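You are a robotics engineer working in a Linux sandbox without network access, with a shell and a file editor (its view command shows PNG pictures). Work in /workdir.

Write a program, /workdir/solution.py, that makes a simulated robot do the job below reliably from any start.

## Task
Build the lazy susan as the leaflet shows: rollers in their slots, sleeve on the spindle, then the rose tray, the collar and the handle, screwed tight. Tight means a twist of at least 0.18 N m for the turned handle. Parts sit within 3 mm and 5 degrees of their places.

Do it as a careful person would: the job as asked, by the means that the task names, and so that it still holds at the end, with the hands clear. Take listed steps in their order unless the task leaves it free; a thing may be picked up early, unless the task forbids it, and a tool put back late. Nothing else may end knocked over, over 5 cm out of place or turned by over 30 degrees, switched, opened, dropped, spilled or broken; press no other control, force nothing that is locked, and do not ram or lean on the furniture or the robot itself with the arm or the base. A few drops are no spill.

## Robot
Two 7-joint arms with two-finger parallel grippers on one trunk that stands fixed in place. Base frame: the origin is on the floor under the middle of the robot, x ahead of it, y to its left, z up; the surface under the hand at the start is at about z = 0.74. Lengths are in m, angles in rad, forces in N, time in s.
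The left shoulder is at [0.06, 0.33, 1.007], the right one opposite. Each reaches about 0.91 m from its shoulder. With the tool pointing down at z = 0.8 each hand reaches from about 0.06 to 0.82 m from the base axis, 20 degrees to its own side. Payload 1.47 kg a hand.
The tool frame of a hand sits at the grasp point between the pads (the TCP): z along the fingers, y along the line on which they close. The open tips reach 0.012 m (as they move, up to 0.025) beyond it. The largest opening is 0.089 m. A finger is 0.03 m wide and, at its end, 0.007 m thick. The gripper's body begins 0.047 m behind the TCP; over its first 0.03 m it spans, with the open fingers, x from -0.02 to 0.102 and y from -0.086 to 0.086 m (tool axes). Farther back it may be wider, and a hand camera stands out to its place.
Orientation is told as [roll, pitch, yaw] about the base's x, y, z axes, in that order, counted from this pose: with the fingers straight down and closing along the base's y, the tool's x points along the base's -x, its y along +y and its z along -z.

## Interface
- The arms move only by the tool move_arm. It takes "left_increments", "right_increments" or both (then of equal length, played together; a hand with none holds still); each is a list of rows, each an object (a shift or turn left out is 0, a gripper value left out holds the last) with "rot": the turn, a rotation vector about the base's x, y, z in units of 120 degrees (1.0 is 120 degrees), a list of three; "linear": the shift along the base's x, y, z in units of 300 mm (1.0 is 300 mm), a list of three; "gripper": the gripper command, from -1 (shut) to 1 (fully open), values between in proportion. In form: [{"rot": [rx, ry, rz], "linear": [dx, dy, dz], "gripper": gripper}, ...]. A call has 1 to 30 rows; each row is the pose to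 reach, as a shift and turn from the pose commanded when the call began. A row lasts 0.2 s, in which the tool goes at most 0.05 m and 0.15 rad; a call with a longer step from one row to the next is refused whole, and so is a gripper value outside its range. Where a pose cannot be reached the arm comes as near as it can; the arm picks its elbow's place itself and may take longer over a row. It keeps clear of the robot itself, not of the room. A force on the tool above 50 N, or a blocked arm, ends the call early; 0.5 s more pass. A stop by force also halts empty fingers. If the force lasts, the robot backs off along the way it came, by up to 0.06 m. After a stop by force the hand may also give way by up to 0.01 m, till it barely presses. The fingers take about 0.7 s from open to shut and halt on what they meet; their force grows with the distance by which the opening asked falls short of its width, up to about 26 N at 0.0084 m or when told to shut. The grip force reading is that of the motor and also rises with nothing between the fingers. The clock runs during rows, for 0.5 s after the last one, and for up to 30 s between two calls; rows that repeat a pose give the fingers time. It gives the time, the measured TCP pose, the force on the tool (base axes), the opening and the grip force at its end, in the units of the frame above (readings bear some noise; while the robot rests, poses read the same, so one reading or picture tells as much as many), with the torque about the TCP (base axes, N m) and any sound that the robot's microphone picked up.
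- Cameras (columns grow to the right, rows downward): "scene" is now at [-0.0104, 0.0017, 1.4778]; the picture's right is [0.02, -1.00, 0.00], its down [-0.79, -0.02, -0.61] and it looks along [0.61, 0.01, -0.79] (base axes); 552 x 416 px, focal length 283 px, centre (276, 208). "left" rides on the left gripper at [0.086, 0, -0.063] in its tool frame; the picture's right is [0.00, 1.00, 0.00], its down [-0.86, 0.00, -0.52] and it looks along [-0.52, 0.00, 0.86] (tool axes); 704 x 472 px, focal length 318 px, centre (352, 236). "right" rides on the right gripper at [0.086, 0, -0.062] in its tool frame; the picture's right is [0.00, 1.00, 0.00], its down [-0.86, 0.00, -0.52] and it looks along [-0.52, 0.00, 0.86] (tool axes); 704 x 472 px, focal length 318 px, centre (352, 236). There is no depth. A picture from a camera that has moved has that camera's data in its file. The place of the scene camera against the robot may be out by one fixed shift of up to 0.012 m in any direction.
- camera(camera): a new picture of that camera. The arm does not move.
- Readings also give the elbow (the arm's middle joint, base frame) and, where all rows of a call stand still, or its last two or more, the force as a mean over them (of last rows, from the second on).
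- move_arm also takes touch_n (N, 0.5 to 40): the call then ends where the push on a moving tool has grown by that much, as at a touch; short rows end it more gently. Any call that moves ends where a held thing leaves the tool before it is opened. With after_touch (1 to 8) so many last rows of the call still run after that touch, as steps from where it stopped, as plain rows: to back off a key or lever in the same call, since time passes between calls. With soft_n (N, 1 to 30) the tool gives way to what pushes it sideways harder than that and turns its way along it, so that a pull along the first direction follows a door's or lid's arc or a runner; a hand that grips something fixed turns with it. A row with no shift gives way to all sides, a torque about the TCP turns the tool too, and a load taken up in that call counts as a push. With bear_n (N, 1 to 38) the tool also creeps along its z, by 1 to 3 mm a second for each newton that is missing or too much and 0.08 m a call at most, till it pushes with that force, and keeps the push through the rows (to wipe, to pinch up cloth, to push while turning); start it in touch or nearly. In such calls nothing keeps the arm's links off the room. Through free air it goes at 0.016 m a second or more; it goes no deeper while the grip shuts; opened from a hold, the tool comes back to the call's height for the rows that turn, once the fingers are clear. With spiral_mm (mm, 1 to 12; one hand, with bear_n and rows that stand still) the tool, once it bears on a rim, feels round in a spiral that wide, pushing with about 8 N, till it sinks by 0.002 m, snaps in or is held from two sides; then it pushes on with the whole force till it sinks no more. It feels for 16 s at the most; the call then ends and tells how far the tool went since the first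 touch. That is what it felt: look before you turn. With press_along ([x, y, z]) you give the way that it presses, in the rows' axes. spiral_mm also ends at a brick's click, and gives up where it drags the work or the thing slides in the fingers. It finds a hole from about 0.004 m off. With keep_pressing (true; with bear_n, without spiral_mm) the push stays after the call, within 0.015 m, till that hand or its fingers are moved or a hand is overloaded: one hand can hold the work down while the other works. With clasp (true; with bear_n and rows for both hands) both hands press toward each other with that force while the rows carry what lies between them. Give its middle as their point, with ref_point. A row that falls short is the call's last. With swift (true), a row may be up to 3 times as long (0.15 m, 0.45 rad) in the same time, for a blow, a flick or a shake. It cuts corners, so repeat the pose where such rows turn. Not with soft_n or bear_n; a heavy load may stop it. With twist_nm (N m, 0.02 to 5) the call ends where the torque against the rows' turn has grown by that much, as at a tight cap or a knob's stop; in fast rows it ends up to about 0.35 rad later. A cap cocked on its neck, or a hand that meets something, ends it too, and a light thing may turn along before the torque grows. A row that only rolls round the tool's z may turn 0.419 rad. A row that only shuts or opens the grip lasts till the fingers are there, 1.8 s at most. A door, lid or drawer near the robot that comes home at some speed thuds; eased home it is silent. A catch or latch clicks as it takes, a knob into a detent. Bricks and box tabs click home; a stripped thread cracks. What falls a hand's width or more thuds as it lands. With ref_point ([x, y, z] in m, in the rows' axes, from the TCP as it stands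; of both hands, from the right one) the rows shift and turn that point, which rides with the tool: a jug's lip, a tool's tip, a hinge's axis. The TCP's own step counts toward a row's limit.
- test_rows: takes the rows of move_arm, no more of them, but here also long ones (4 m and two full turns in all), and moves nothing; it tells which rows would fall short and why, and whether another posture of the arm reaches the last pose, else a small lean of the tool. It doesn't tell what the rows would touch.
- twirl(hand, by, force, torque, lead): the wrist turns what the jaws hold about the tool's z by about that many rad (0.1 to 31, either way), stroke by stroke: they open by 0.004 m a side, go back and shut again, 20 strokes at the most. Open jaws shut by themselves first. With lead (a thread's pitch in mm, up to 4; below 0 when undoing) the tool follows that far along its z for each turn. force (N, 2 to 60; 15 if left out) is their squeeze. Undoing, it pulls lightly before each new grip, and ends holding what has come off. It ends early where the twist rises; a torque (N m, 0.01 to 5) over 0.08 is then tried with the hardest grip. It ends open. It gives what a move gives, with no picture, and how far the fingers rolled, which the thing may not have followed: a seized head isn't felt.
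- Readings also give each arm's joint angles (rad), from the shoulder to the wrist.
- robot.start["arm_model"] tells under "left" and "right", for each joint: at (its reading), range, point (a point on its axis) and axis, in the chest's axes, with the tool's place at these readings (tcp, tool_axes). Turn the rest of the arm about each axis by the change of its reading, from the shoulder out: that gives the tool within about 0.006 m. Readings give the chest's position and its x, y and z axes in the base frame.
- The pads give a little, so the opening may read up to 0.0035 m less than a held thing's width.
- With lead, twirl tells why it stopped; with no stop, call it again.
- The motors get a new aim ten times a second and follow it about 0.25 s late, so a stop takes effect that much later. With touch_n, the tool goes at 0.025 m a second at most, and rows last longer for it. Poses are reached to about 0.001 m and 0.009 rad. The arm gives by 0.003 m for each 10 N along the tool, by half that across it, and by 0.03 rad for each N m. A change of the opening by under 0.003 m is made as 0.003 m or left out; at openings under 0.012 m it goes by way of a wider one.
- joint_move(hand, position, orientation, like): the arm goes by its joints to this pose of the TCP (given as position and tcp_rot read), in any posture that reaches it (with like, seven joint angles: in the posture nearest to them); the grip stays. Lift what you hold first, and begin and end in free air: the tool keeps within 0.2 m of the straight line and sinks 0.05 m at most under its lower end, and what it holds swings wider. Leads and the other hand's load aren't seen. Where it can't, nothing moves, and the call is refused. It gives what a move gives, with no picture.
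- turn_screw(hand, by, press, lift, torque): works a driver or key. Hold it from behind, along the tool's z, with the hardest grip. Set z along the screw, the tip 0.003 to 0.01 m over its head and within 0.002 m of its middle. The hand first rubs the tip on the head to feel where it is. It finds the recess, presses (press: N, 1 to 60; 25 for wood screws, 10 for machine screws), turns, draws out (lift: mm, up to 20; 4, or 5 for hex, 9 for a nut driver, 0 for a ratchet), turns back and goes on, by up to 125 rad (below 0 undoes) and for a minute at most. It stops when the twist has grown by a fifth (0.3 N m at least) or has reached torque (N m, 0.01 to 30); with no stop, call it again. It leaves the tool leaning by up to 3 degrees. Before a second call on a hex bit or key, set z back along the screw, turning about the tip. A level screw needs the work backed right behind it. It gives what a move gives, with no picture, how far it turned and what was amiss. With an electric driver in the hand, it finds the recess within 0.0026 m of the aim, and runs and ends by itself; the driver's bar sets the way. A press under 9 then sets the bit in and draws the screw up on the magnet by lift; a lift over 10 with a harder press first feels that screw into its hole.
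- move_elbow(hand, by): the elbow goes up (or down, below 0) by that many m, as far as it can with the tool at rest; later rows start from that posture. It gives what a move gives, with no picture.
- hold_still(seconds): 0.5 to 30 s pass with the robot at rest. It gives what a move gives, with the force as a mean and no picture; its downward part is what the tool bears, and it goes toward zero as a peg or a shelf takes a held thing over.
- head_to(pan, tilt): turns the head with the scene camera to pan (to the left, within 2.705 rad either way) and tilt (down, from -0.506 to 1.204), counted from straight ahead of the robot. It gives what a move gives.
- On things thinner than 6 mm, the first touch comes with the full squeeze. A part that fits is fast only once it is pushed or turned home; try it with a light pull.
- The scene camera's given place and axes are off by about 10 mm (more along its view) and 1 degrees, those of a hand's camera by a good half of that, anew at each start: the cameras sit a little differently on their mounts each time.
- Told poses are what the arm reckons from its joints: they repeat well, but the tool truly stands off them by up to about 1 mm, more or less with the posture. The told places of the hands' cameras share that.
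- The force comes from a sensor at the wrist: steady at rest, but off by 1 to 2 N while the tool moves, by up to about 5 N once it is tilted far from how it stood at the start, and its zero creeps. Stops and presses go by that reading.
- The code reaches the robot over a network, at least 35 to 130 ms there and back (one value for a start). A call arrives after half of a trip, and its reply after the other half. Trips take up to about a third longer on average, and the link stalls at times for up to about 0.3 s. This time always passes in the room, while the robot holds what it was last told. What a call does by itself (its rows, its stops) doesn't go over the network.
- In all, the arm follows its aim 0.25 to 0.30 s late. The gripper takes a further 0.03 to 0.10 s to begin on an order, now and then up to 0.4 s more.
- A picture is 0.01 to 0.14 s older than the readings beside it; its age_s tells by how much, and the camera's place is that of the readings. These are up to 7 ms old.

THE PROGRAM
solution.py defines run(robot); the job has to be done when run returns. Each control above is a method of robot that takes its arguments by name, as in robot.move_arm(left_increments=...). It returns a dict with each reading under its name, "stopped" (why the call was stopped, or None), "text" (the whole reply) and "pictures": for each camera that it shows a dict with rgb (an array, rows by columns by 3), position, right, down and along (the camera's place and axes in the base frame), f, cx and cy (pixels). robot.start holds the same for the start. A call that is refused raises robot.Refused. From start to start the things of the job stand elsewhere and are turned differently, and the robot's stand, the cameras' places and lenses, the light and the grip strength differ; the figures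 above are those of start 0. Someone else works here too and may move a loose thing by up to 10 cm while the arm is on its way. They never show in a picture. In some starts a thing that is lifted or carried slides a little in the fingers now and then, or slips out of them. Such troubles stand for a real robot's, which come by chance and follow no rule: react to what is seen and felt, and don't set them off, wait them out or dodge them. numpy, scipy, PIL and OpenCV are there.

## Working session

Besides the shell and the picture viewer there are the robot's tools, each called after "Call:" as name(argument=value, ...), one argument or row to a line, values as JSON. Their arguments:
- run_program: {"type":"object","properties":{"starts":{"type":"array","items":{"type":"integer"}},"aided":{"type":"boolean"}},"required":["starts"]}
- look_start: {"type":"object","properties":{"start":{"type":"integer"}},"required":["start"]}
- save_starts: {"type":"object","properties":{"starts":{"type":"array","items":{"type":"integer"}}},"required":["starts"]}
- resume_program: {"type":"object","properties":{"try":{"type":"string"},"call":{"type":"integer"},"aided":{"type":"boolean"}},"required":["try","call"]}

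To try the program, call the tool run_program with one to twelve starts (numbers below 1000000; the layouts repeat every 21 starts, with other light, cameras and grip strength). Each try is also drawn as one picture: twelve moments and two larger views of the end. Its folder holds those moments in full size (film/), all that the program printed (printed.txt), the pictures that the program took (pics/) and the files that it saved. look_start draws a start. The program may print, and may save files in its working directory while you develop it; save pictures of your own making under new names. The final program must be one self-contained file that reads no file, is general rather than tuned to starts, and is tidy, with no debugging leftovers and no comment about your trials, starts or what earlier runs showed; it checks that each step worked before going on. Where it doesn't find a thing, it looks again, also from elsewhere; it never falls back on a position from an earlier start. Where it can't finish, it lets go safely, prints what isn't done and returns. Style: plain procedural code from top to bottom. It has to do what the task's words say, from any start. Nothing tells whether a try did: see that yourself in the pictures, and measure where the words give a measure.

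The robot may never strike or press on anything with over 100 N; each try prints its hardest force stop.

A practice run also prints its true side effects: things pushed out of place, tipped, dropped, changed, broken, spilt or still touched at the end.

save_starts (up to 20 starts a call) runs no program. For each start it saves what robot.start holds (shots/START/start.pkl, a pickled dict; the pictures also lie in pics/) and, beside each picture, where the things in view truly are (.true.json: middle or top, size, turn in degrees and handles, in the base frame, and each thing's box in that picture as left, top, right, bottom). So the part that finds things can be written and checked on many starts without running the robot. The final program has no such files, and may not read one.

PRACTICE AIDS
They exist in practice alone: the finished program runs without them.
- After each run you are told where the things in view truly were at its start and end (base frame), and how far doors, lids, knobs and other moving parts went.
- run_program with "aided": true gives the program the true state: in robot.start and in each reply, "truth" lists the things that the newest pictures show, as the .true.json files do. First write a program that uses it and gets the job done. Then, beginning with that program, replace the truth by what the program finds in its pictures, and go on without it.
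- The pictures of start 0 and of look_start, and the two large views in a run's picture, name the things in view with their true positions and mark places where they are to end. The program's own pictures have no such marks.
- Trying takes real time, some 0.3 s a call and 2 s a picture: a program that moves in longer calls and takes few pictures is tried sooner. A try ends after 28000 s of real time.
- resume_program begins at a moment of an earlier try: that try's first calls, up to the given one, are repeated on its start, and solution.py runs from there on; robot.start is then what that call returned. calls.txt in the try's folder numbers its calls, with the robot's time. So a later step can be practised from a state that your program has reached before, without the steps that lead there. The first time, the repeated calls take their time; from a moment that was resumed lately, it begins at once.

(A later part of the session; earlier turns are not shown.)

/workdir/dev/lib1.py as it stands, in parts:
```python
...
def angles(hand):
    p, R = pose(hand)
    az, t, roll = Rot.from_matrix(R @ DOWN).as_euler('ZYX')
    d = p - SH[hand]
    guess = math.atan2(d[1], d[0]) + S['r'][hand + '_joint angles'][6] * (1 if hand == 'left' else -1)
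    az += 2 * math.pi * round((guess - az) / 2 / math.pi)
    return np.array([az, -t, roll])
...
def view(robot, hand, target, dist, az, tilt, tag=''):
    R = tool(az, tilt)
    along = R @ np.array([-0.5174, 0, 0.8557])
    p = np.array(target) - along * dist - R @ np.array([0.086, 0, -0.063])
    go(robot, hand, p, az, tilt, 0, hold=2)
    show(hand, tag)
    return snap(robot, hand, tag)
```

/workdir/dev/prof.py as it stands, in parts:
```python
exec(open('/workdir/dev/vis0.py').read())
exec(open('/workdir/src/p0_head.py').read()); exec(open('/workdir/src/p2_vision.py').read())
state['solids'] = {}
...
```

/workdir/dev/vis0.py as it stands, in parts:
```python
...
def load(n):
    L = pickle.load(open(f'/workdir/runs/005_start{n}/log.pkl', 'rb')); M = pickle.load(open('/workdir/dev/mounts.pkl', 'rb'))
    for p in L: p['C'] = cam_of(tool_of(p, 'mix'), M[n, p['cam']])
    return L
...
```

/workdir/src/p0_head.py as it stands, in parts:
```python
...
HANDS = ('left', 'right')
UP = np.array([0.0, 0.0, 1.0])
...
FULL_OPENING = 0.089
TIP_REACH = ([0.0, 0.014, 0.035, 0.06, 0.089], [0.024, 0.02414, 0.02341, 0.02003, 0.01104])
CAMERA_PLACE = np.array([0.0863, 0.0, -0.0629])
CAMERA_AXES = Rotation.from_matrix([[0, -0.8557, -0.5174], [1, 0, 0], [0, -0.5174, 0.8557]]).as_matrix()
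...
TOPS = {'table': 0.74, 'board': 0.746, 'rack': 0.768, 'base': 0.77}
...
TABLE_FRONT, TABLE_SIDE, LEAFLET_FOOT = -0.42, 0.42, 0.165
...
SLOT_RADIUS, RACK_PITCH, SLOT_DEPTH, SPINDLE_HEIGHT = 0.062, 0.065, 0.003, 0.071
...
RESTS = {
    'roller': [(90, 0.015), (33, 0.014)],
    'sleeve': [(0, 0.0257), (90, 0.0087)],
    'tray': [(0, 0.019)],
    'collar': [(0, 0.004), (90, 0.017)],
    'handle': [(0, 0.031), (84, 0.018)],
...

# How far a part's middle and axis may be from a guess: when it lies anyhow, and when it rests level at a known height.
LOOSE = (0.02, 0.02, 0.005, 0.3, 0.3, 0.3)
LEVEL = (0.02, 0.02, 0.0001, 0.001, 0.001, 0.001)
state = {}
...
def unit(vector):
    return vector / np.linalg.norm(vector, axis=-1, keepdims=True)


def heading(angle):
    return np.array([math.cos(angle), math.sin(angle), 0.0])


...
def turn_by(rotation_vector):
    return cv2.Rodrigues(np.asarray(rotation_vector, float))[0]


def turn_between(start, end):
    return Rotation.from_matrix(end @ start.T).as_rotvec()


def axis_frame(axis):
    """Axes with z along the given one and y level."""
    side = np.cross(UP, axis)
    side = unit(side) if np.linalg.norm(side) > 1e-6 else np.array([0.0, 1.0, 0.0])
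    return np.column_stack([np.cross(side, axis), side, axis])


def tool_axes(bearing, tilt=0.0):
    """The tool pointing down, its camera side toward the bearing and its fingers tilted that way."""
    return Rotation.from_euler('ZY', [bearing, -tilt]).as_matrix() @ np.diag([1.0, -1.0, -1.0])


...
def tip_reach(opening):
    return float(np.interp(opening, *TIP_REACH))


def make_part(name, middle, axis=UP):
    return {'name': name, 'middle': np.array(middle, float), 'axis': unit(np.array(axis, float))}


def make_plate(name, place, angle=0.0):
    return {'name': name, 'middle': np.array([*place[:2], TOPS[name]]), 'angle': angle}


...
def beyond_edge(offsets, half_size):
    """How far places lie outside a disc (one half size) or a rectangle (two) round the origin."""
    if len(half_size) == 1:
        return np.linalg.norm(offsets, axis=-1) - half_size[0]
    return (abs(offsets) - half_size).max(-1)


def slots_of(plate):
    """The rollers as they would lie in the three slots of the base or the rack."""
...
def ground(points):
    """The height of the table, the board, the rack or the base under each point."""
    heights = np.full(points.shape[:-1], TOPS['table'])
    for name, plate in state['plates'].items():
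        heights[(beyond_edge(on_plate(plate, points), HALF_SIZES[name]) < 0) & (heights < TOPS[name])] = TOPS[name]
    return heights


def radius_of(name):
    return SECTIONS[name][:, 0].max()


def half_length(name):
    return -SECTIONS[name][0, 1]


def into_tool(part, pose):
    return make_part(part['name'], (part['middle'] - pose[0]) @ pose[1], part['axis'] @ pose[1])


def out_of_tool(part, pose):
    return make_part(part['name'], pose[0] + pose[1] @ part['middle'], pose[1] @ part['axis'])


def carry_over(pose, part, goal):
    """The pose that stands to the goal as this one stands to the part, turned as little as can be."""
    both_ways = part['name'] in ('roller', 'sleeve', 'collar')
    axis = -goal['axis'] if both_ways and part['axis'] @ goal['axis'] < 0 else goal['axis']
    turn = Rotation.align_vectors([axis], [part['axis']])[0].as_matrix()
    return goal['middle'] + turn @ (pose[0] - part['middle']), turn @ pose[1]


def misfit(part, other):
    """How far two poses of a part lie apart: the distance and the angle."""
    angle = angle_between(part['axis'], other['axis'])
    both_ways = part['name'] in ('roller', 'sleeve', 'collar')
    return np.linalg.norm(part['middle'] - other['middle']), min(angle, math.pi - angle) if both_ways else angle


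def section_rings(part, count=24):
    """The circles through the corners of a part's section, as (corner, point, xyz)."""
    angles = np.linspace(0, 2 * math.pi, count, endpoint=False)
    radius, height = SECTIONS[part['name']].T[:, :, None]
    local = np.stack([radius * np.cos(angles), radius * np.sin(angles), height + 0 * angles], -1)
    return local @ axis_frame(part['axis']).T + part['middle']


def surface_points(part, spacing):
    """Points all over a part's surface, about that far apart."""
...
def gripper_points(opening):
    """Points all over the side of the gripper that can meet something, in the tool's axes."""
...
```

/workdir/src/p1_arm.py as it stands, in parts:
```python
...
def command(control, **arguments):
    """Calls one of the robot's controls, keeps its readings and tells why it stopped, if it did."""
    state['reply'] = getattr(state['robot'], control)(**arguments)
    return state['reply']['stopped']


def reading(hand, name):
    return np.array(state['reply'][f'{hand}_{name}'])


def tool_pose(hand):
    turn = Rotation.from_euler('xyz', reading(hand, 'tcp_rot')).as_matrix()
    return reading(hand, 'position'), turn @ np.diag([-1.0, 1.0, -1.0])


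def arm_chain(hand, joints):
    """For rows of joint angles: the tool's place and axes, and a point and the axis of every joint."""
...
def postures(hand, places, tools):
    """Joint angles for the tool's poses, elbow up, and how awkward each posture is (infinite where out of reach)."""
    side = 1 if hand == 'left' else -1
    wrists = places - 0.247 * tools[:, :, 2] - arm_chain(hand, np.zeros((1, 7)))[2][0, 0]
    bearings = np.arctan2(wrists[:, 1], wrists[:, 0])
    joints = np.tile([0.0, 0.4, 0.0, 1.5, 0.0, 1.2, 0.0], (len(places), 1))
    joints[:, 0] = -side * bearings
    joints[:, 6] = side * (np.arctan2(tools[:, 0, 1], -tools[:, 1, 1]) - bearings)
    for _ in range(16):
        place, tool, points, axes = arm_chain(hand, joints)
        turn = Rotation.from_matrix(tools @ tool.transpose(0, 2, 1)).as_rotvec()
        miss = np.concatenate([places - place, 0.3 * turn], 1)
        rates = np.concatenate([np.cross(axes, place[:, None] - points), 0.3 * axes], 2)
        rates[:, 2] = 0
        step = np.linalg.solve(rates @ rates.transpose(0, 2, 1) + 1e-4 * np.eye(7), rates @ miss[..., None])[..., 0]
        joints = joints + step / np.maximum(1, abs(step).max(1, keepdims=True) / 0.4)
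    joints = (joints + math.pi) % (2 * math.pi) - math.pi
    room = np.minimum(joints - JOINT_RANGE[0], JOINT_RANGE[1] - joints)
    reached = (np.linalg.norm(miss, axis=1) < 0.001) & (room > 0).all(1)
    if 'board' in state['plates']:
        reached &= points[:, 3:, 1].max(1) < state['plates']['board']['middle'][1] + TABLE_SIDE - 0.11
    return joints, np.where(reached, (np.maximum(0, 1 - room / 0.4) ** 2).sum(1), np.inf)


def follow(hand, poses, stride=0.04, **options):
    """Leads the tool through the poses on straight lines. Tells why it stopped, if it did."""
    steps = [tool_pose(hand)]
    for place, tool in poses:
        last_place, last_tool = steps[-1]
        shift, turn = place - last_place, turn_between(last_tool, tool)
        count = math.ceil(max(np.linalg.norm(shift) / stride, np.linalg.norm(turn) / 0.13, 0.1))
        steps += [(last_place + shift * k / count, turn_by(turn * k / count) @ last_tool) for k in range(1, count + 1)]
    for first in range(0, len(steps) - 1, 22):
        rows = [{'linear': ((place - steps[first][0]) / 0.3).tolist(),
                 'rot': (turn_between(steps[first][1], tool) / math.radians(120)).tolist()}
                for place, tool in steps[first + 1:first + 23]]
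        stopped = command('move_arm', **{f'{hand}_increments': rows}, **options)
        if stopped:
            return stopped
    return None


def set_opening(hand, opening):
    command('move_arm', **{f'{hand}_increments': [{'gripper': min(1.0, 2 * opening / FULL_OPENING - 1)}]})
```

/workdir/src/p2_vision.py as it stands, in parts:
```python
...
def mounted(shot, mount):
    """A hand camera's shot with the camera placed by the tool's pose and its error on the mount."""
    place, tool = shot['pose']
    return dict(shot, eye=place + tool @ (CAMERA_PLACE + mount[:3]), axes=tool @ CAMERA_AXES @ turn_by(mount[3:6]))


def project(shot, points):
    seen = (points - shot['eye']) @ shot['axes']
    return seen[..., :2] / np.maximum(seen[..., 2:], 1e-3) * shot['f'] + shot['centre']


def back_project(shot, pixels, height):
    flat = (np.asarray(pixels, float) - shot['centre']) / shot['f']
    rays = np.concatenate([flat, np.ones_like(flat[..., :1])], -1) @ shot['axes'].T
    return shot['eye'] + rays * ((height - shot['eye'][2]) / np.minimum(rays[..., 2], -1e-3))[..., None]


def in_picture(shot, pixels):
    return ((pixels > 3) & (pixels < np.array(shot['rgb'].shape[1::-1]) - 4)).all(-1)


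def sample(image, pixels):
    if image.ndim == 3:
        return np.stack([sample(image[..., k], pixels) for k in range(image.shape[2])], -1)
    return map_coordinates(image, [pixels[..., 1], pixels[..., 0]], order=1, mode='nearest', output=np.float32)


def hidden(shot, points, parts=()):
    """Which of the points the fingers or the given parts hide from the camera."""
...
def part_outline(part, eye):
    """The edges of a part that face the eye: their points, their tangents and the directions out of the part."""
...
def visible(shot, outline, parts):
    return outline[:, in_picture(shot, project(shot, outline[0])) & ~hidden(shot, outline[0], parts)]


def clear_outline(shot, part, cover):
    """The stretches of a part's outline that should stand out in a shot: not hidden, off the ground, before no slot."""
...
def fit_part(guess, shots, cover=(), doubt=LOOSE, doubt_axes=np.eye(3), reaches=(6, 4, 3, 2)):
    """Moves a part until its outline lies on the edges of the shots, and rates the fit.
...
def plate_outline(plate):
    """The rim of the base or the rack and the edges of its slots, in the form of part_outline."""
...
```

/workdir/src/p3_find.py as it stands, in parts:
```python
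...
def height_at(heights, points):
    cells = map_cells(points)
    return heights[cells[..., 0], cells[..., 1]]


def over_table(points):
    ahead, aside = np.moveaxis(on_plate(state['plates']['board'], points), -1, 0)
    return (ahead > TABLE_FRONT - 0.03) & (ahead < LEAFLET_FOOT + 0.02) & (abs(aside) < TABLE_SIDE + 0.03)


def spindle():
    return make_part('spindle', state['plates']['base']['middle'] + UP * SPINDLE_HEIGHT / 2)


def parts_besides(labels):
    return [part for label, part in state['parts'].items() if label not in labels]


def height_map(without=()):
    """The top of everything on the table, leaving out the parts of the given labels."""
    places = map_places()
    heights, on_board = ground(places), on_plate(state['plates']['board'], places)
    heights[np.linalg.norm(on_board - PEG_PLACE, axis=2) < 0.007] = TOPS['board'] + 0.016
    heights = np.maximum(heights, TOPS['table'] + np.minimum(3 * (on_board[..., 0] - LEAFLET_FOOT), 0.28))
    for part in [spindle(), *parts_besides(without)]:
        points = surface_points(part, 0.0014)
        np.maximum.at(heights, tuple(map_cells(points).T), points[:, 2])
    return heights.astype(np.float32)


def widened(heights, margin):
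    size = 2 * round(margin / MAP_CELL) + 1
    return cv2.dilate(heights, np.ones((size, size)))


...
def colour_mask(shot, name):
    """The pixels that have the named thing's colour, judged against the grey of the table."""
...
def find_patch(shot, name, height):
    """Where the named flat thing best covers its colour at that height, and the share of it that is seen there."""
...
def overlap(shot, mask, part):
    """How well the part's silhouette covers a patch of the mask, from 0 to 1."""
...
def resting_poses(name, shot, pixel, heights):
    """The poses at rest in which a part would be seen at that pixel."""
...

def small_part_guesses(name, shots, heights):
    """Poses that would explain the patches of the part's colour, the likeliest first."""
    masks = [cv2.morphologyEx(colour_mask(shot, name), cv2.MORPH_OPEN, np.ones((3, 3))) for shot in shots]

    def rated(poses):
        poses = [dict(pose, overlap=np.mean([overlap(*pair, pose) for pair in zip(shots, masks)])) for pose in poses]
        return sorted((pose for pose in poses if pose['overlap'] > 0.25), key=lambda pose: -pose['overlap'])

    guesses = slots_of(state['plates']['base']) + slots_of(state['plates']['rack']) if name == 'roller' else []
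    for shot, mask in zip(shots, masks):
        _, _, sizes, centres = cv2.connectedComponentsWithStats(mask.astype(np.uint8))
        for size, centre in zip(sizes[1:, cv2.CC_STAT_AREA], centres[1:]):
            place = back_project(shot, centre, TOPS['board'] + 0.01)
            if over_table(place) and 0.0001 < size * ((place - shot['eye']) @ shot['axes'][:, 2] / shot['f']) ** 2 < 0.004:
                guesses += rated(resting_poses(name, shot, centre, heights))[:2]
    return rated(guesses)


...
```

```bash
cd /workdir && cp -r src src_v0 && python3 - <<'E'
import re
p='src/p0_head.py'; s=open(p).read()
s=s.replace("""    'roller': [(90, 0.015), (33, 0.014)],""","""    'roller': [(90, 0.015), (60, 0.007), (33, 0.014)],""")
s=s.replace("""# How far a part's middle and axis may be from a guess""","""# The parts in the order of assembly, their number, and those that are the same at both ends.
COUNTS = {'roller': 3, 'sleeve': 1, 'tray': 1, 'collar': 1, 'handle': 1}
REVERSIBLE = ('roller', 'sleeve', 'collar')

# The height of a part's middle over the base's top when it is in place, and how far above that it first meets something.
SEAT_HEIGHTS = {'sleeve': 0.02575, 'tray': 0.031, 'collar': 0.0555, 'handle': 0.0905}
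ENTRIES = {'roller': 0.018, 'sleeve': 0.071, 'tray': 0.059, 'collar': 0.0195, 'handle': 0.0115}

# Where the pads take a part across its axis: its width and the height there, how far behind the tips that may lie,
# and how many degrees the fingers may lean from the axis.
GRIPS = {
    'roller': (0.03, 0.0, (0.006, 0.002), 90),
    'sleeve': (0.0174, 0.012, (0.01, 0.006, 0.003), 90),
    'tray': (0.0408, 0.008, (0.012, 0.008), 15),
    'collar': (0.034, 0.0005, (0.003, 0.002), 60),
    'handle': (0.039, 0.013, (0.012, 0.006), 90),
}

# How far a part's middle and axis may be from a guess""")
s=s.replace("""TIP_REACH = (""","""FINGER_ROOM, WRIST_LENGTH, HOVER = 0.014, 0.247, 0.1
TIP_REACH = (""",1)
s=s.replace("""    both_ways = part['name'] in ('roller', 'sleeve', 'collar')
    axis = -goal['axis'] if both_ways and""","""    axis = -goal['axis'] if part['name'] in REVERSIBLE and""")
s=s.replace("""    both_ways = part['name'] in ('roller', 'sleeve', 'collar')
    return np.linalg.norm(part['middle'] - other['middle']), min(angle, math.pi - angle) if both_ways else angle
""","""    return np.linalg.norm(part['middle'] - other['middle']), min(angle, math.pi - angle) if part['name'] in REVERSIBLE else angle


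def alike(part, other, distance, angle):
    return all(np.less(misfit(part, other), (distance, angle)))


def apart(place, other):
    \"\"\"The level distance between two places.\"\"\"
    return np.linalg.norm(place[..., :2] - other[..., :2], axis=-1)
""")
s=s.replace("""    return make_part(part['name'], (part['middle'] - pose[0]) @ pose[1], part['axis'] @ pose[1])""","""    return dict(part, middle=(part['middle'] - pose[0]) @ pose[1], axis=part['axis'] @ pose[1])""")
s=s.replace("""    return make_part(part['name'], pose[0] + pose[1] @ part['middle'], pose[1] @ part['axis'])""","""    return dict(part, middle=pose[0] + pose[1] @ part['middle'], axis=pose[1] @ part['axis'])""")
open(p,'w').write(s)

p='src/p1_arm.py'; s=open(p).read()
s=s.replace("places - 0.247 * tools","places - WRIST_LENGTH * tools")
s=s.replace("""def follow(hand, poses, stride=0.04, **options):
    \"\"\"Leads the tool through the poses on straight lines. Tells why it stopped, if it did.\"\"\"
    steps = [tool_pose(hand)]
""","""def aimed_pose(hand):
    \"\"\"The pose last asked of the tool, from which the next rows count; the measured one if it didn't get there.\"\"\"
    (place, tool), aim = tool_pose(hand), state['aims'].get(hand)
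    reached = aim and np.linalg.norm(aim[0] - place) < 0.002 and np.linalg.norm(turn_between(aim[1], tool)) < 0.02
    return aim if reached else (place, tool)


def follow(hand, poses, stride=0.04, **options):
    \"\"\"Leads the tool through the poses on straight lines. Tells why it stopped, if it did.\"\"\"
    steps = [aimed_pose(hand)]
""")
s=s.replace("""        stopped = command('move_arm', **{f'{hand}_increments': rows}, **options)
        if stopped:
            return stopped
    return None
""","""        stopped = command('move_arm', **{f'{hand}_increments': rows}, **options)
        state['aims'][hand] = None if stopped else poses[-1]
        if stopped:
            return stopped
    return None


def settle(hand, pose):
    \"\"\"Brings the tool exactly over a place, by aiming off by what it misses.\"\"\"
    follow(hand, [pose])
    for _ in range(4):
        miss = pose[0] - tool_pose(hand)[0]
        if np.linalg.norm(miss[:2]) > 0.00025:
            follow(hand, [(aimed_pose(hand)[0] + miss, pose[1])])


def gateway(hand, pose):
    \"\"\"A pose over this one from which the arm can swing across everything on the table, and its joint angles.\"\"\"
    place, tool = pose
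    top = max([TOPS['base'] + SPINDLE_HEIGHT] + [section_rings(part)[..., 2].max() for part in state['parts']])
    rise = max(0.0, top + 0.09 + WRIST_LENGTH * (1 + tool[2, 2]) - place[2])
    back, shifts = unit((arm_chain(hand, np.zeros((1, 7)))[2][0, 0] - place) * [1, 1, 0]), np.array([0, 0.02, 0.04, 0.07, 0.1, -0.05])
    places = np.vstack([place + rise * UP + shifts[:, None] * back, place])
    joints, awkward = postures(hand, places, np.tile(tool, (len(places), 1, 1)))
    best = np.argmin(np.minimum(awkward, 200) + np.append(20 * abs(shifts), 100))
    return (places[best], tool), joints[best]


def swing(hand, pose):
    \"\"\"Takes the tool up, across and down to a pose in free air. Tells why it stopped, if it did.\"\"\"
    leave, (arrive, joints) = gateway(hand, tool_pose(hand))[0], gateway(hand, pose)
    stopped = leave[0][2] > tool_pose(hand)[0][2] + 0.005 and follow(hand, [leave])
    if stopped:
        return stopped
    turn = Rotation.from_matrix(arrive[1] @ np.diag([-1.0, 1.0, -1.0])).as_euler('xyz')
    try:
        stopped = command('joint_move', hand=hand, position=arrive[0].tolist(), orientation=turn.tolist(), like=joints.tolist())
    except state['robot'].Refused:
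        stopped = follow(hand, [arrive])
    state['aims'][hand] = arrive
    return stopped or (follow(hand, [pose]) if np.linalg.norm(arrive[0] - pose[0]) > 0.001 else None)


def park(hand):
    \"\"\"Takes a hand up and back, clear of the other arm's work and of the scene camera's view.\"\"\"
    place, bearing = ([0.4, 0.28, 1.2], -0.5) if hand == 'left' else ([0.4, -0.33, 1.2], 0.3)
    if np.linalg.norm(tool_pose(hand)[0] - place) > 0.02:
        swing(hand, (np.array(place), tool_axes(bearing)))


def travel(hand, pose):
    park('right' if hand == 'left' else 'left')
    return swing(hand, pose)
""")
s=s.replace("""def set_opening(hand, opening):
    command(""","""def set_opening(hand, opening):
    if abs(reading(hand, 'opening') - opening) > 0.002:
        command(""")
open(p,'w').write(s)

p='src/p3_find.py'; s=open(p).read()
s=s.replace("""    return (ahead > TABLE_FRONT - 0.03) & (ahead < LEAFLET_FOOT + 0.02) & (abs(aside) < TABLE_SIDE + 0.03)""","""    return (ahead > TABLE_FRONT) & (ahead < LEAFLET_FOOT + 0.02) & (abs(aside) < TABLE_SIDE)""")
s=s.replace("""def parts_besides(labels):
    return [part for label, part in state['parts'].items() if label not in labels]


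def height_map(without=()):
    \"\"\"The top of everything on the table, leaving out the parts of the given labels.\"\"\"
""","""def seats_of(name):
    base = state['plates']['base']
    return slots_of(base) if name == 'roller' else [make_part(name, base['middle'] + UP * SEAT_HEIGHTS[name])]


def height_map(parts):
    \"\"\"The top of everything on the table, with these parts on it.\"\"\"
""")
s=s.replace("[spindle(), *parts_besides(without)]","[spindle(), *parts] if 'base' in state['plates'] else parts")
s=s[:s.index("def small_part_guesses")]+'''def slot_is_filled(slot, shots, cover):
    """Whether a roller lies right in a slot: it is dark where that would hide the top, and nowhere else round it."""
    offsets = np.indices((61, 61)).reshape(2, -1).T - 30
    points = slot['middle'] + SLOT_DEPTH * UP + offsets / 1000 @ axis_frame(slot['axis'])[:, [2, 1]].T
    top = np.minimum(beyond_edge(offsets, (7.7, 16)), beyond_edge(offsets, (16, 3))) > 1
    top &= ground(points) > slot['middle'][2]
    covered, stray = [], 0
    for shot in shots:
        pixels = project(shot, points)
        seen = top & in_picture(shot, pixels) & ~hidden(shot, points, cover)
        dark = sample(colour_mask(shot, 'roller'), pixels)
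        behind = cv2.blur(hidden(shot, points, [slot]).reshape(61, 61).astype(np.float32), (3, 3)).ravel()
        covered += list(dark[seen & (behind > 0.99)])
        stray = max(stray, dark[seen & (behind < 0.01)].sum())
    return len(covered) > 10 and np.mean(covered) > 0.35 and stray < 50


def part_guesses(name, shots, masks, heights):
    """Poses that would explain the patches of the part's colour, the likeliest first."""
    def rated(poses):
        poses = [dict(pose, overlap=np.mean([overlap(*pair, pose) for pair in zip(shots, masks)])) for pose in poses]
        return sorted((pose for pose in poses if pose['overlap'] > 0.2), key=lambda pose: -pose['overlap'])

    guesses = []
    for shot, mask in zip(shots, masks):
        _, _, sizes, centres = cv2.connectedComponentsWithStats(mask.astype(np.uint8))
        for size, centre in zip(sizes[1:, cv2.CC_STAT_AREA], centres[1:]):
            place = back_project(shot, centre, TOPS['board'] + 0.01)
            if over_table(place) and 0.0001 < size * ((place - shot['eye']) @ shot['axes'][:, 2] / shot['f']) ** 2 < 0.004:
                guesses += rated(resting_poses(name, shot, centre, heights))[:2]
    if name != 'roller':
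        seat = seats_of(name)[0]['middle']
        guesses += rated(make_part(name, seat + UP * rise) for rise in np.arange(0, ENTRIES[name] + 0.002, 0.004))[:1]
    return rated(guesses)


def settled(part, shots, heights, cover):
    """The part put exactly upright on its ground, if it was measured nearly so."""
    middle = np.append(part['middle'][:2], height_at(heights, section_rings(part)).max() + half_length(part['name']))
    upright = dict(part, middle=middle, axis=UP)
    if alike(part, upright, 0.0025, 0.028 if part['name'] == 'tray' else 0.12):
        return fit_part(upright, shots, cover, doubt=LEVEL, reaches=(3, 2))
    return part


def find_parts(name, shots, others):
    """The parts of a name that hand camera shots show, the surest first, given the parts of other names."""
    heights, cover, found = height_map(others), [spindle(), *others], []
    masks = [cv2.morphologyEx(colour_mask(shot, name), cv2.MORPH_OPEN, np.ones((3, 3))) for shot in shots]
    if name == 'roller':
        slots = slots_of(state['plates']['base']) + slots_of(state['plates']['rack'])
        found = [slot for slot in slots if slot_is_filled(slot, shots, cover)]
    if name == 'tray':
        middles = [[*find_patch(shots[-1], name, height)[0], height] for height in (0.765, 0.8, 0.84)]
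        fits = [fit_part(make_part(name, middle), shots, doubt=(0.05, 0.05, 0.02, 0.3, 0.3, 0.3),
                         reaches=(24, 16, 10, 6, 4, 3, 2)) for middle in middles]
    else:
        for (shot, mask), part in itertools.product(zip(shots, masks), found + others):
            if part['name'] == name or {name, part['name']} == {'sleeve', 'collar'} and not is_seated(part):
                cv2.fillConvexPoly(mask, cv2.convexHull(project(shot, section_rings(part)).reshape(-1, 2).astype(np.int32)), 0)
        guesses = part_guesses(name, shots, masks, heights)[:6 * (COUNTS[name] - len(found))]
        fits = [fit_part(guess, shots, cover, reaches=(8, 6, 4, 3, 2)) for guess in guesses]
    fits = [dict(fit, overlap=np.mean([overlap(*pair, fit) for pair in zip(shots, masks)])) for fit in fits]
    for fit in sorted(fits, key=lambda fit: -fit['quality'] - fit['overlap']):
        points = surface_points(fit, 0.002)
        supported = (points[:, 2] - height_at(heights, points)).min() < 0.004
        new = all(misfit(fit, other)[0] > 0.02 for other in found)
        if fit['quality'] > 0.45 and fit['overlap'] > 0.25 and supported and new:
            found.append(settled(fit, shots, heights, cover))
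    return found[:COUNTS[name]]
'''
s=s.replace("""def height_map(parts):""","""def is_seated(part):
    return any(alike(part, seat, 0.0025, 0.035 if part['name'] == 'tray' else 0.08) for seat in seats_of(part['name']))


def height_map(parts):""")
open(p,'w').write(s)
E
cat > src/p4_plan.py <<'E'


# ---------------------------------------------------------------- planning

def holds_of(name):
    """The ways to hold a part, the best first: how it then lies in the tool's axes and how wide it is there."""
    width, height, depths, most_lean = GRIPS[name]
    holds = []
    for depth, aside, lean in itertools.product(depths, (0, -0.01, 0.01), np.radians(range(-most_lean, most_lean + 1, 15))):
        axis = np.array([math.sin(lean), 0, -math.cos(lean)])
        cost = 0.3 * abs(lean) + 30 * abs(aside) + 0.5 * (1 - depth / depths[0]) + 2 * (name == 'roller')
        holds.append(dict(make_part(name, [aside, 0, tip_reach(width) - depth] - height * axis, axis), width=width, cost=cost))
    if name == 'roller':
        # By the wheel's faces, with the tips short of the axle.
        holds += [dict(make_part(name, [aside, 0, tip_reach(0.014) + short], [0, 1, 0]), width=0.014,
                       cost=100 * (short - 0.005) + 30 * abs(aside)) for short in (0.005, 0.007) for aside in (0, -0.008, 0.008)]
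    return sorted(holds, key=lambda hold: hold['cost'])


def clearance_maps(parts):
    heights = height_map(parts)
    return widened(heights, 0.002), widened(heights, 0.008)


def pose_costs(hand, places, tools, openings, maps, rise):
    """How poor each pose of the tool is: leaning, close to things, or awkward there and that much higher."""
    tilts = np.arccos(np.clip(-tools[:, 2, 2], -1, 1))
    costs = np.where(tilts < 1.2, tilts ** 2, np.inf)
    open_to = np.isfinite(costs)
    points = places[open_to, None] + np.vstack([gripper_points(opening) for opening in openings]) @ tools[open_to].transpose(0, 2, 1)
    near, wide = (np.maximum(0, 0.001 + (height_at(heights, points) - points[..., 2]).max(1)) for heights in maps)
    free = (near < 0.004) & (points[..., 1].max(1) < state['plates']['board']['middle'][1] + TABLE_SIDE - 0.025)
    costs[open_to] += np.where(free, 400 * near + np.minimum(100 * wide, 0.5), np.inf)
    open_to = np.isfinite(costs)
    if open_to.any():
        (low, low_cost), (high, high_cost) = (postures(hand, places[open_to] + UP * up, tools[open_to]) for up in (0, rise))
        costs[open_to] += np.where(abs(high - low).max(1) < 0.8, np.maximum(low_cost, high_cost), np.inf)
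    return costs


def best_pose(hand, hold, goals, maps, present=None):
    """The cost, the tool's pose and the goal that are best for having a held part at one of the goals."""
    spins = Rotation.from_rotvec(np.arange(72)[:, None] * UP * math.pi / 36).as_matrix() @ axis_frame(hold['axis']).T
    signs = (1, -1) if hold['name'] in REVERSIBLE else (1,)
    tools = np.vstack([axis_frame(sign * goal['axis']) @ spins for goal in goals for sign in signs])
    goals = [goal for goal in goals for _ in range(len(signs) * len(spins))]
    places = np.array([goal['middle'] for goal in goals]) - tools @ hold['middle']
    costs = pose_costs(hand, places, tools, (hold['width'], hold['width'] + FINGER_ROOM), maps, HOVER)
    costs += [goal.get('cost', 0) for goal in goals] + 2 * tools[:, 2, 1] ** 2
    if present:
        costs += 0.5 * np.linalg.norm(tools - present[1], axis=(1, 2)) + 5 * apart(places, present[0])
    best = np.argmin(costs)
    return costs[best], (places[best], tools[best]), goals[best]


def slot_goals(plate, others, cost):
    """A roller in or a little over each free slot: the knuckles and the pads' corners may keep it from going right in."""
    slots = [slot for slot in slots_of(plate) if all(misfit(slot, other)[0] > 0.02 for other in others)]
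    return [dict(slot, middle=slot['middle'] + UP * drop, axis=turn_by(lean * np.cross(slot['axis'], UP)) @ slot['axis'],
                 kind='slot', drop=drop, cost=cost + 40 * drop + 4 * abs(lean))
            for slot in slots for drop, lean in [(0.001, 0), (0.003, 0), (0.005, 0), (0.008, 0), (0.012, 0),
                                                 (0.005, 0.07), (0.005, -0.07), (0.008, 0.14), (0.008, -0.14)]]


def seat_goals(hold, others):
    if hold['name'] == 'roller':
        return slot_goals(state['plates']['base'], others, 0)
    in_line = np.linalg.norm(hold['middle'][:2]) < 0.003 and hold['axis'][2] < -0.995
    return [dict(seats_of(hold['name'])[0], kind='spindle')] if hold['name'] != 'handle' or in_line else []


def table_goals(name, others):
    """A part set down on a free place before the board, to be taken anew from there: upright, or else lying."""
    heights = widened(height_map(others), math.hypot(radius_of(name), half_length(name)) + 0.01)
    places = [state['plates']['board']['middle'] + [ahead, aside, 0] for ahead in (-0.22, -0.285) for aside in (-0.1, -0.2, 0, 0.1)]
    places = [place for place in places if height_at(heights, place) < TOPS['table'] + 0.001
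              and apart(place, state['plates']['base']['middle']) > 0.18 + radius_of(name)]
    return [dict(make_part(name, [*place[:2], TOPS['table'] + height + drop], Rotation.from_euler('y', -tilt, True).apply(UP)),
                 kind='table', drop=drop, cost=4 + 3 * bool(tilt) + 150 * drop)
            for place in places[:2] for tilt, height in RESTS[name] if tilt == 0 or tilt > 80 for drop in (0, 0.005)]


def plan_move(part, others, to_seat):
    """The hand, the hold and the tool's pose for taking a part, so that it can go to its seat or else to the table."""
    maps, best = clearance_maps(others), (np.inf, None)
    aside = table_goals(part['name'], others)
    for seating in (True, False) if to_seat else (False,):
        for hold, hand in itertools.product(holds_of(part['name']), HANDS):
            goals = seat_goals(hold, others) if seating else aside
            if goals and hold['cost'] + min(goal.get('cost', 0) for goal in goals) < best[0] - 0.1:
                cost, pose, _ = best_pose(hand, hold, [dict(part, cost=hold['cost'])], maps)
                cost += best_pose(hand, hold, goals, maps)[0] if cost < best[0] else 0
                best = min(best, (cost, (hand, hold, pose)), key=lambda choice: choice[0])
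    return best[1]


def plan_views(place, attempt):
    """A hand and two poses from which its camera sees a place slantwise, from sides a quarter turn apart."""
    slant, bearings, rolls = 0.66, np.arange(24) * math.pi / 12, np.radians([0, 30, -30, 60, -60, 90, -90])
    sight = np.array([-math.sin(slant), 0, math.cos(slant)])
    tools = np.array([tool_axes(bearing) @ turn_by(sight * roll) for bearing in bearings for roll in rolls])
    places = place - tools @ (CAMERA_PLACE + 0.24 * sight)
    maps = [widened(height_map(state['parts']), 0.02) + 0.01] * 2
    costs = np.array([pose_costs(hand, places, tools, [FULL_OPENING], maps, 0.02) for hand in HANDS]).reshape(2, 24, -1)
    singles = np.minimum(costs.min(2), 50) + 0.6 * bool(attempt) * np.cos(bearings + 2.4 * attempt)
    singles += [[0.3 * (tool_pose(hand)[0][2] > 1.15)] for hand in HANDS]
    side, first = np.unravel_index(np.argmin(singles + np.roll(singles, -6, 1)), singles.shape)
    picks = [k * len(rolls) + np.argmin(costs[side, k]) for k in (first, (first + 6) % 24) if np.isfinite(costs[side, k]).any()]
    return HANDS[side], [(places[k], tools[k]) for k in picks]
E
cat > dev/off.py <<'E'
import pickle, json, sys, time, glob, types
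from PIL import Image
for f in sorted(glob.glob('/workdir/src/p*.py')): exec(compile(open(f).read(), f, 'exec'))
np.set_printoptions(precision=4, suppress=True, linewidth=200)
state.update(solids={}, mounts={}, grey={}, plates={}, parts=[], aims={})
MOUNTS = pickle.load(open('/workdir/dev/mounts.pkl', 'rb'))
STARTS = [1, 4, 6, 8, 13, 14, 16, 19]
def shots_of(n):
    L = pickle.load(open(f'/workdir/runs/005_start{n}/log.pkl', 'rb')); out = []
    for p in L:
        axes = Rotation.from_matrix(np.c_[p['right'], p['down'], p['along']]).as_matrix()
        s = dict(camera=p['cam'], rgb=p['rgb'].astype(np.float32), f=p['f'], centre=np.array([351.5, 235.5]), pose=(p['pose'][0], axes @ CAMERA_AXES.T), opening=p['opening'], tag=p['tag'], truth=p['truth'])
        out.append(mounted(s, MOUNTS[n, p['cam']]))
    return out
def truth(L, name):
    return [t for p in L for t in p['truth'] or [] if name in t['name']][0]
def sheet(ims, cols, out):
    ims = list(ims) + [np.zeros_like(ims[0])] * (-len(ims) % cols)
    Image.fromarray(np.vstack([np.hstack(ims[i:i + cols]) for i in range(0, len(ims), cols)])).save(out)
def overlay(part, s, px=350, cover=(), grow=1.3):
    plate = 'angle' in part
    O = plate_outline(part) if plate else part_outline(part, s['eye'])
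    full = project(s, O[0]); O = visible(s, O, cover) if plate else clear_outline(s, part, cover)
    uv = project(s, O[0]); c = project(s, part['middle']); h = min(abs(full - c).max() * grow, 380); k = px / 2 / h
    im = cv2.warpAffine(s['rgb'].astype(np.uint8), np.array([[k, 0, px / 2 - k * c[0]], [0, k, px / 2 - k * c[1]]]), (px, px), flags=cv2.INTER_CUBIC)
    for u in (uv - c) * k + px / 2: cv2.circle(im, tuple(np.round(u).astype(int).tolist()), 1, (0, 255, 255), -1)
    cv2.putText(im, '%.2f' % part.get('quality', 0), (4, 16), 0, 0.55, (255, 255, 0), 1)
    return im
def tell(p):
    if p is None: return None
    if 'angle' in p: return '%s %s %.1f q%.2f' % (p['name'], (p['middle'] * 1000).round(1), math.degrees(p['angle']), p.get('quality', 0))
    a = p['axis']
    return '%s %s az%.0f tilt%.1f q%.2f o%.2f' % (p['name'], (p['middle'] * 1000).round(1), math.degrees(math.atan2(a[1], a[0])), math.degrees(math.acos(np.clip(a[2], -1, 1))), p.get('quality', 0), p.get('overlap', 0))
E
ls shots/0 shots/0/pics; python3 -c "
import json;print(json.load(open('/workdir/shots/18/pics/000_scene.true.json')))" | cut -c1-2500
```

```text
shots/0:
pics
start.pkl

shots/0/pics:
000_left.json
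000_left.png
000_left.true.json
000_right.json
000_right.png
000_right.true.json
000_scene.json
000_scene.png
000_scene.true.json
{'time_s': 0.0, 'things': [{'name': 'round green base', 'centre': [0.709, 0.093, 0.794], 'size': [0.19, 0.19, 0.096], 'yaw': -95.0, 'tilt': 0, 'foot_top_z': [0.746, 0.841], 'box': [269, 180, 319, 220]}, {'name': 'black roller', 'centre': [0.615, -0.095, 0.765], 'size': [0.03, 0.03, 0.03], 'yaw': -180.0, 'tilt': 90, 'foot_top_z': [0.748, 0.783], 'box': [339, 219, 348, 226]}, {'name': 'black roller', 'centre': [0.68, -0.095, 0.765], 'size': [0.03, 0.03, 0.03], 'yaw': -180.0, 'tilt': 90, 'foot_top_z': [0.748, 0.783], 'box': [340, 205, 348, 213]}, {'name': 'black roller', 'centre': [0.745, -0.095, 0.765], 'size': [0.03, 0.03, 0.03], 'yaw': -180.0, 'tilt': 90, 'foot_top_z': [0.748, 0.783], 'box': [340, 193, 348, 200]}, {'name': 'brass sleeve', 'centre': [0.795, -0.174, 0.772], 'size': [0.018, 0.017, 0.052], 'yaw': -143.0, 'tilt': 0, 'foot_top_z': [0.746, 0.797], 'box': [361, 183, 369, 196]}, {'name': 'rose tray', 'centre': [0.641, 0.394, 0.765], 'size': [0.25, 0.25, 0.038], 'yaw': 7.0, 'tilt': 0, 'foot_top_z': [0.746, 0.784], 'box': [178, 180, 246, 229]}, {'name': 'brass collar', 'centre': [0.666, -0.154, 0.75], 'size': [0.034, 0.034, 0.008], 'yaw': 48.0, 'tilt': 0, 'foot_top_z': [0.746, 0.754], 'box': [354, 213, 365, 222]}, {'name': 'turned handle', 'centre': [0.642, -0.256, 0.764], 'size': [0.04, 0.04, 0.062], 'yaw': -64.0, 'tilt': 84, 'foot_top_z': [0.741, 0.788], 'box': [382, 218, 402, 230]}, {'name': 'lazy susan project board', 'centre': [0.7, 0.105, 0.754], 'size': [0.78, 0.29, 0.028], 'yaw': -90.0, 'tilt': 0, 'foot_top_z': [0.74, 0.768], 'box': [179, 168, 401, 250]}]}
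```

Call:
save_starts(
  starts=[20],
)

```text
shots/20: start.pkl, pics/000_scene.true.json, pics/000_right.true.json, pics/000_left.true.json
```

```bash
cd /workdir && cat > dev/t6.py <<'E'
exec(open('/workdir/dev/off.py').read())
def layout(n):
    st = pickle.load(open(f'/workdir/shots/{n}/start.pkl', 'rb'))
    state['robot'] = types.SimpleNamespace(start=st); state['reply'] = st
    T = {}
    for c in ('left', 'right', 'scene'):
        for t in json.load(open(f'/workdir/shots/{n}/pics/000_{c}.true.json'))['things']: T[t['name'], tuple(t['centre'])] = t
    g = lambda k: [t for t in T.values() if k in t['name']]
    B = g('board')[0]['centre']
    state['plates'] = {'board': make_plate('board', B), 'rack': make_plate('rack', np.array(B) + RACK_PLACE), 'base': make_plate('base', g('green base')[0]['centre'], math.radians(g('green base')[0]['yaw'] + 90))}
    P = slots_of(state['plates']['rack'])
    for k in ('sleeve', 'tray', 'collar', 'handle'):
        for t in g(k)[:1]:
            tilt, yaw = math.radians(t['tilt']), math.radians(t['yaw'])
            P.append(make_part(k, t['centre'], heading(yaw) * math.sin(tilt) + UP * math.cos(tilt)))
            if tilt == 0: P[-1]['middle'][2] = ground(P[-1]['middle'][None])[0] + half_length(k)
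    state['parts'] = P
def descr(pose): return 'tilt%.0f' % math.degrees(math.acos(np.clip(-pose[1][2, 2], -1, 1)))
if __name__ == '__main__':
  for n in map(int, sys.argv[1:]):
    layout(n); out = []; t0 = time.time()
    for i in range(len(state['parts'])):
        for k in range(3):
            part = state['parts'][i]; others = [p for p in state['parts'] if p is not part]
            if len(plan_views(part['middle'], 0)[1]) < 2: out.append('NOVIEW')
            plan = plan_move(part, others, True)
            if not plan: out.append(part['name'] + ' NOPLAN'); break
            hand, hold, pose = plan; maps = clearance_maps(others)
            c0 = best_pose(hand, hold, [part], maps)[0]
            for goals in (seat_goals(hold, others), table_goals(part['name'], others)):
                c, p2, goal = best_pose(hand, hold, goals, maps) if goals else (np.inf, 0, 0)
                if np.isfinite(c): break
            out.append('%s %s h%.1f %s(%.1f)>%s %s(%.1f)%s' % (part['name'][:3], hand[0], hold['cost'], descr(pose)[4:], c0, goal['kind'][:2].upper() if goal['kind'] == 'table' else '', descr(p2)[4:], c, 'd%d' % (goal.get('drop', 0) * 1000) if 'drop' in goal else ''))
            state['parts'][i] = make_part(goal['name'], goal['middle'] - UP * goal.get('drop', 0), goal['axis'])
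            if goal['kind'] != 'table': break
    print(n, '%.0fs' % (time.time() - t0), ' | '.join(out), flush=True)
E
(OMP_NUM_THREADS=1 python3 dev/t6.py 0 1 2 3 4 5 6 7 8 9 > /tmp/a.txt 2>&1 &) ; OMP_NUM_THREADS=1 python3 dev/t6.py 10 11 12 13 14 15 16 17 18 19 20 > /tmp/b.txt 2>&1; sleep 5; cat /tmp/a.txt /tmp/b.txt
```

```text
0 13s rol r h0.0 0(0.0)> 20(0.3)d5 | rol r h0.0 0(0.0)> 20(0.4)d5 | rol r h0.2 0(0.0)> 10(0.2)d5 | sle r h0.1 15(0.1)> 15(0.6) | tra l h0.0 0(0.0)> 0(0.0) | col r h0.0 0(0.0)> 0(0.3) | han r h0.5 39(0.5)>TA 45(4.6)d0 | han l h0.0 0(0.0)> 0(0.0)
1 13s rol r h0.0 0(0.0)> 15(0.3)d5 | rol r h0.0 0(0.0)> 15(0.3)d5 | rol r h0.0 0(0.0)> 20(0.3)d5 | sle l h0.1 15(0.2)> 15(0.6) | tra l h0.0 0(0.0)> 0(0.0) | col l h0.0 0(0.5)> 0(0.0) | han r h0.6 31(0.3)>TA 60(5.2)d0 | han l h0.0 0(0.0)> 0(0.0)
10 14s rol l h0.0 0(0.0)> 20(0.3)d5 | rol l h0.0 0(0.0)> 20(0.3)d5 | rol l h0.0 0(0.0)> 20(0.3)d5 | sle l h0.0 0(0.0)> 0(0.5) | tra l h0.0 0(0.0)> 0(0.0) | col l h0.6 13(0.1)> 30(0.3) | han r h0.4 54(0.9)>TA 30(4.3)d0 | han l h0.0 0(0.6)> 0(0.0)
11 18s rol r h0.0 0(0.0)> 15(0.3)d5 | rol r h0.0 0(0.0)> 15(0.3)d5 | rol r h0.2 5(0.0)> 35(1.0)d8 | sle r h0.1 15(0.1)> 15(0.6) | tra l h0.0 0(0.0)> 0(0.0) | col r h0.2 5(0.0)> 15(0.2) | han r h0.7 12(0.5)>TA 8(7.1)d0 | han l h0.5 39(0.5)>TA 45(4.6)d0 | han l h0.0 0(0.0)> 0(0.2)
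Traceback (most recent call last):
  File "/workdir/dev/t6.py", line 21, in <module>
    layout(n); out = []; t0 = time.time()
    ~~~~~~^^^
  File "/workdir/dev/t6.py", line 9, in layout
    B = g('board')[0]['centre']
        ~~~~~~~~~~^^^
IndexError: list index out of range
```

```bash
cd /workdir && python3 - <<'E'
p='dev/t6.py'; s=open(p).read()
s=s.replace("    B = g('board')[0]['centre']\n","    B = g('board')[0]['centre'] if g('board') else np.mean([t['centre'] for t in g('roller')], 0) - RACK_PLACE\n    if not g('green base'): T[0] = dict(name='green base', centre=B, yaw=0)\n")
open(p,'w').write(s)
E
sleep 45; cat /tmp/a.txt | tail -n +3; (OMP_NUM_THREADS=1 python3 dev/t6.py 12 13 14 15 16 > /tmp/c.txt 2>&1 &) ; OMP_NUM_THREADS=1 python3 dev/t6.py 17 18 19 20 > /tmp/b.txt 2>&1; sleep 20; cat /tmp/c.txt /tmp/b.txt
```

```text
2 12s rol r h0.0 0(0.0)> 15(0.3)d5 | rol l h0.0 0(0.0)> 20(0.3)d5 | rol l h0.0 0(0.0)> 20(0.3)d5 | sle l h0.0 0(0.2)> 0(0.5) | tra l h0.0 0(0.0)> 0(0.0) | col l h0.3 0(0.5)> 0(0.0) | han l h0.5 39(0.5)>TA 45(4.6)d0 | han l h0.0 0(0.3)> 0(0.0)
3 14s rol l h0.0 0(0.0)> 20(0.3)d5 | rol l h0.0 0(0.0)> 20(0.3)d5 | rol l h0.4 10(0.0)> 10(0.2)d3 | sle l h0.1 15(0.1)> 15(0.6) | tra l h0.0 0(0.0)> 0(0.0) | col l h0.0 0(0.0)> 0(0.0) | han r h0.5 39(0.5)>TA 45(4.6)d0 | han l h0.0 0(0.0)> 0(0.0)
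4 13s rol r h0.0 0(0.0)> 15(0.3)d5 | rol r h0.0 0(0.0)> 15(0.3)d5 | rol r h0.0 0(0.0)> 20(0.3)d5 | sle r h0.1 15(0.1)> 15(0.6) | tra l h0.0 0(0.0)> 0(0.0) | col r h0.0 0(0.0)> 0(0.1) | han r h0.5 46(0.7)>TA 45(4.6)d0 | han l h0.0 0(0.0)> 0(0.0)
5 14s rol r h0.0 0(0.0)> 15(0.3)d5 | rol r h0.0 0(0.0)> 15(0.3)d5 | rol r h0.0 0(0.0)> 20(0.3)d5 | sle l h0.0 0(0.0)> 0(0.5) | tra l h0.0 0(0.0)> 0(0.0) | col l h0.3 0(0.5)> 0(0.0) | han l h0.5 39(0.5)>TA 45(4.6)d0 | han l h0.0 0(0.1)> 0(0.0)
6 10s rol l h0.0 0(0.0)> 20(0.3)d5 | rol r h0.0 0(0.0)> 20(0.3)d5 | rol r h0.0 0(0.0)> 20(0.4)d5 | sle r h0.1 15(0.1)> 15(0.6) | tra l h0.0 0(0.0)> 0(0.0) | col l h0.0 0(0.0)> 0(0.0) | han r h0.0 0(0.0)>TA 0(4.0)d0 | han l h0.0 0(0.0)> 0(0.0)
12 22s rol l h0.0 0(0.0)> 20(0.3)d5 | rol r h0.0 0(0.0)> 20(0.3)d5 | rol r h0.2 5(0.0)> 20(0.2)d3 | sle r h0.4 15(0.1)> 15(0.6) | tra l h0.0 0(0.0)> 0(0.0) | col l h0.3 13(0.1)> 0(0.0) | han r h0.5 39(0.5)>TA 45(4.6)d0 | han l h0.0 0(0.0)> 0(0.0)
13 17s rol l h0.0 0(0.0)> 20(0.3)d5 | rol l h0.0 0(0.0)> 20(0.3)d5 | rol r h0.0 0(0.0)> 20(0.3)d5 | sle r h0.1 15(0.1)> 15(0.6) | tra l h0.0 0(0.0)> 0(0.0) | col l h0.0 0(0.0)> 0(0.0) | han r h0.0 0(0.0)>TA 0(4.0)d0 | han l h0.0 0(0.0)> 0(0.0)
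14 20s rol l h0.0 0(0.0)> 15(0.3)d5 | rol r h0.0 0(0.0)> 20(0.3)d5 | rol r h0.0 0(0.0)> 20(0.3)d5 | sle l h0.1 15(0.1)> 15(0.6) | tra l h0.0 0(0.0)> 0(0.0) | col l h0.3 0(0.0)> 0(0.0) | han l h0.2 46(0.7)>TA 30(4.3)d0 | han l h0.0 0(0.1)> 0(0.0)
15 15s rol r h0.0 0(0.0)> 20(0.3)d5 | rol l h0.0 0(0.0)> 20(0.3)d5 | rol r h0.0 0(0.0)> 20(0.3)d5 | sle l h0.0 0(0.2)> 0(0.5) | tra l h0.0 0(0.0)> 0(0.0) | col l h0.0 0(0.0)> 0(0.0) | han l h0.5 39(0.5)>TA 45(4.6)d0 | han l h0.0 0(0.3)> 0(0.0)
16 11s rol l h0.0 0(0.0)> 15(0.3)d5 | rol l h0.0 0(0.0)> 15(0.3)d5 | rol r h0.0 0(0.0)> 20(0.3)d5 | sle r h0.0 0(0.0)> 0(0.5) | tra l h0.0 0(0.0)> 0(0.0) | col r h0.0 0(0.0)> 0(0.0) | han r h0.3 24(0.2)>TA 60(5.1)d0 | han r h0.0 0(0.0)> 0(0.0)
17 19s rol r h0.0 0(0.0)> 15(0.3)d5 | rol l h0.0 0(0.0)> 20(0.3)d5 | rol l h0.2 10(0.0)> 20(0.2)d3 | sle r h0.1 15(0.1)> 15(0.6) | tra l h0.0 0(0.0)> 0(0.0) | col l h0.0 0(0.3)> 0(0.0) | han r h0.5 39(0.5)>TA 45(4.6)d0 | han l h0.0 0(0.0)> 0(0.0)
18 26s rol r h0.0 0(0.0)> 20(0.3)d5 | rol r h0.0 0(0.0)> 20(0.4)d5 | rol r h0.4 10(0.0)> 46(2.0)d8 | sle r h0.2 30(0.3)> 30(0.8) | tra l h0.1 15(0.1)> 15(0.1) | col l h0.6 30(0.9)> 30(0.3) | han r h0.5 39(0.5)>TA 45(4.6)d0 | han l h0.0 0(0.0)>TA 0(4.0)d0 | han l h0.0 0(0.0)>TA 0(4.0)d0
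19 13s rol r h0.0 0(0.0)> 15(0.3)d5 | rol r h0.0 0(0.0)> 20(0.3)d5 | rol r h0.0 0(0.0)> 20(0.5)d5 | sle r h0.1 15(0.1)> 15(0.6) | tra l h0.0 0(0.0)> 0(0.0) | col l h0.5 15(0.1)> 15(0.1) | han r h0.0 0(0.0)>TA 0(4.0)d0 | han l h0.0 0(0.0)> 0(0.0)
20 14s rol r h0.0 0(0.0)> 15(0.3)d5 | rol r h0.0 0(0.0)> 15(0.3)d5 | rol r h0.0 0(0.0)> 20(0.3)d5 | sle l h0.0 0(0.0)> 0(0.5) | tra l h0.0 0(0.0)> 0(0.0) | col l h0.5 15(0.1)> 15(0.1) | han l h0.5 46(0.6)>TA 45(4.6)d0 | han l h0.0 0(0.1)> 0(0.0)
```

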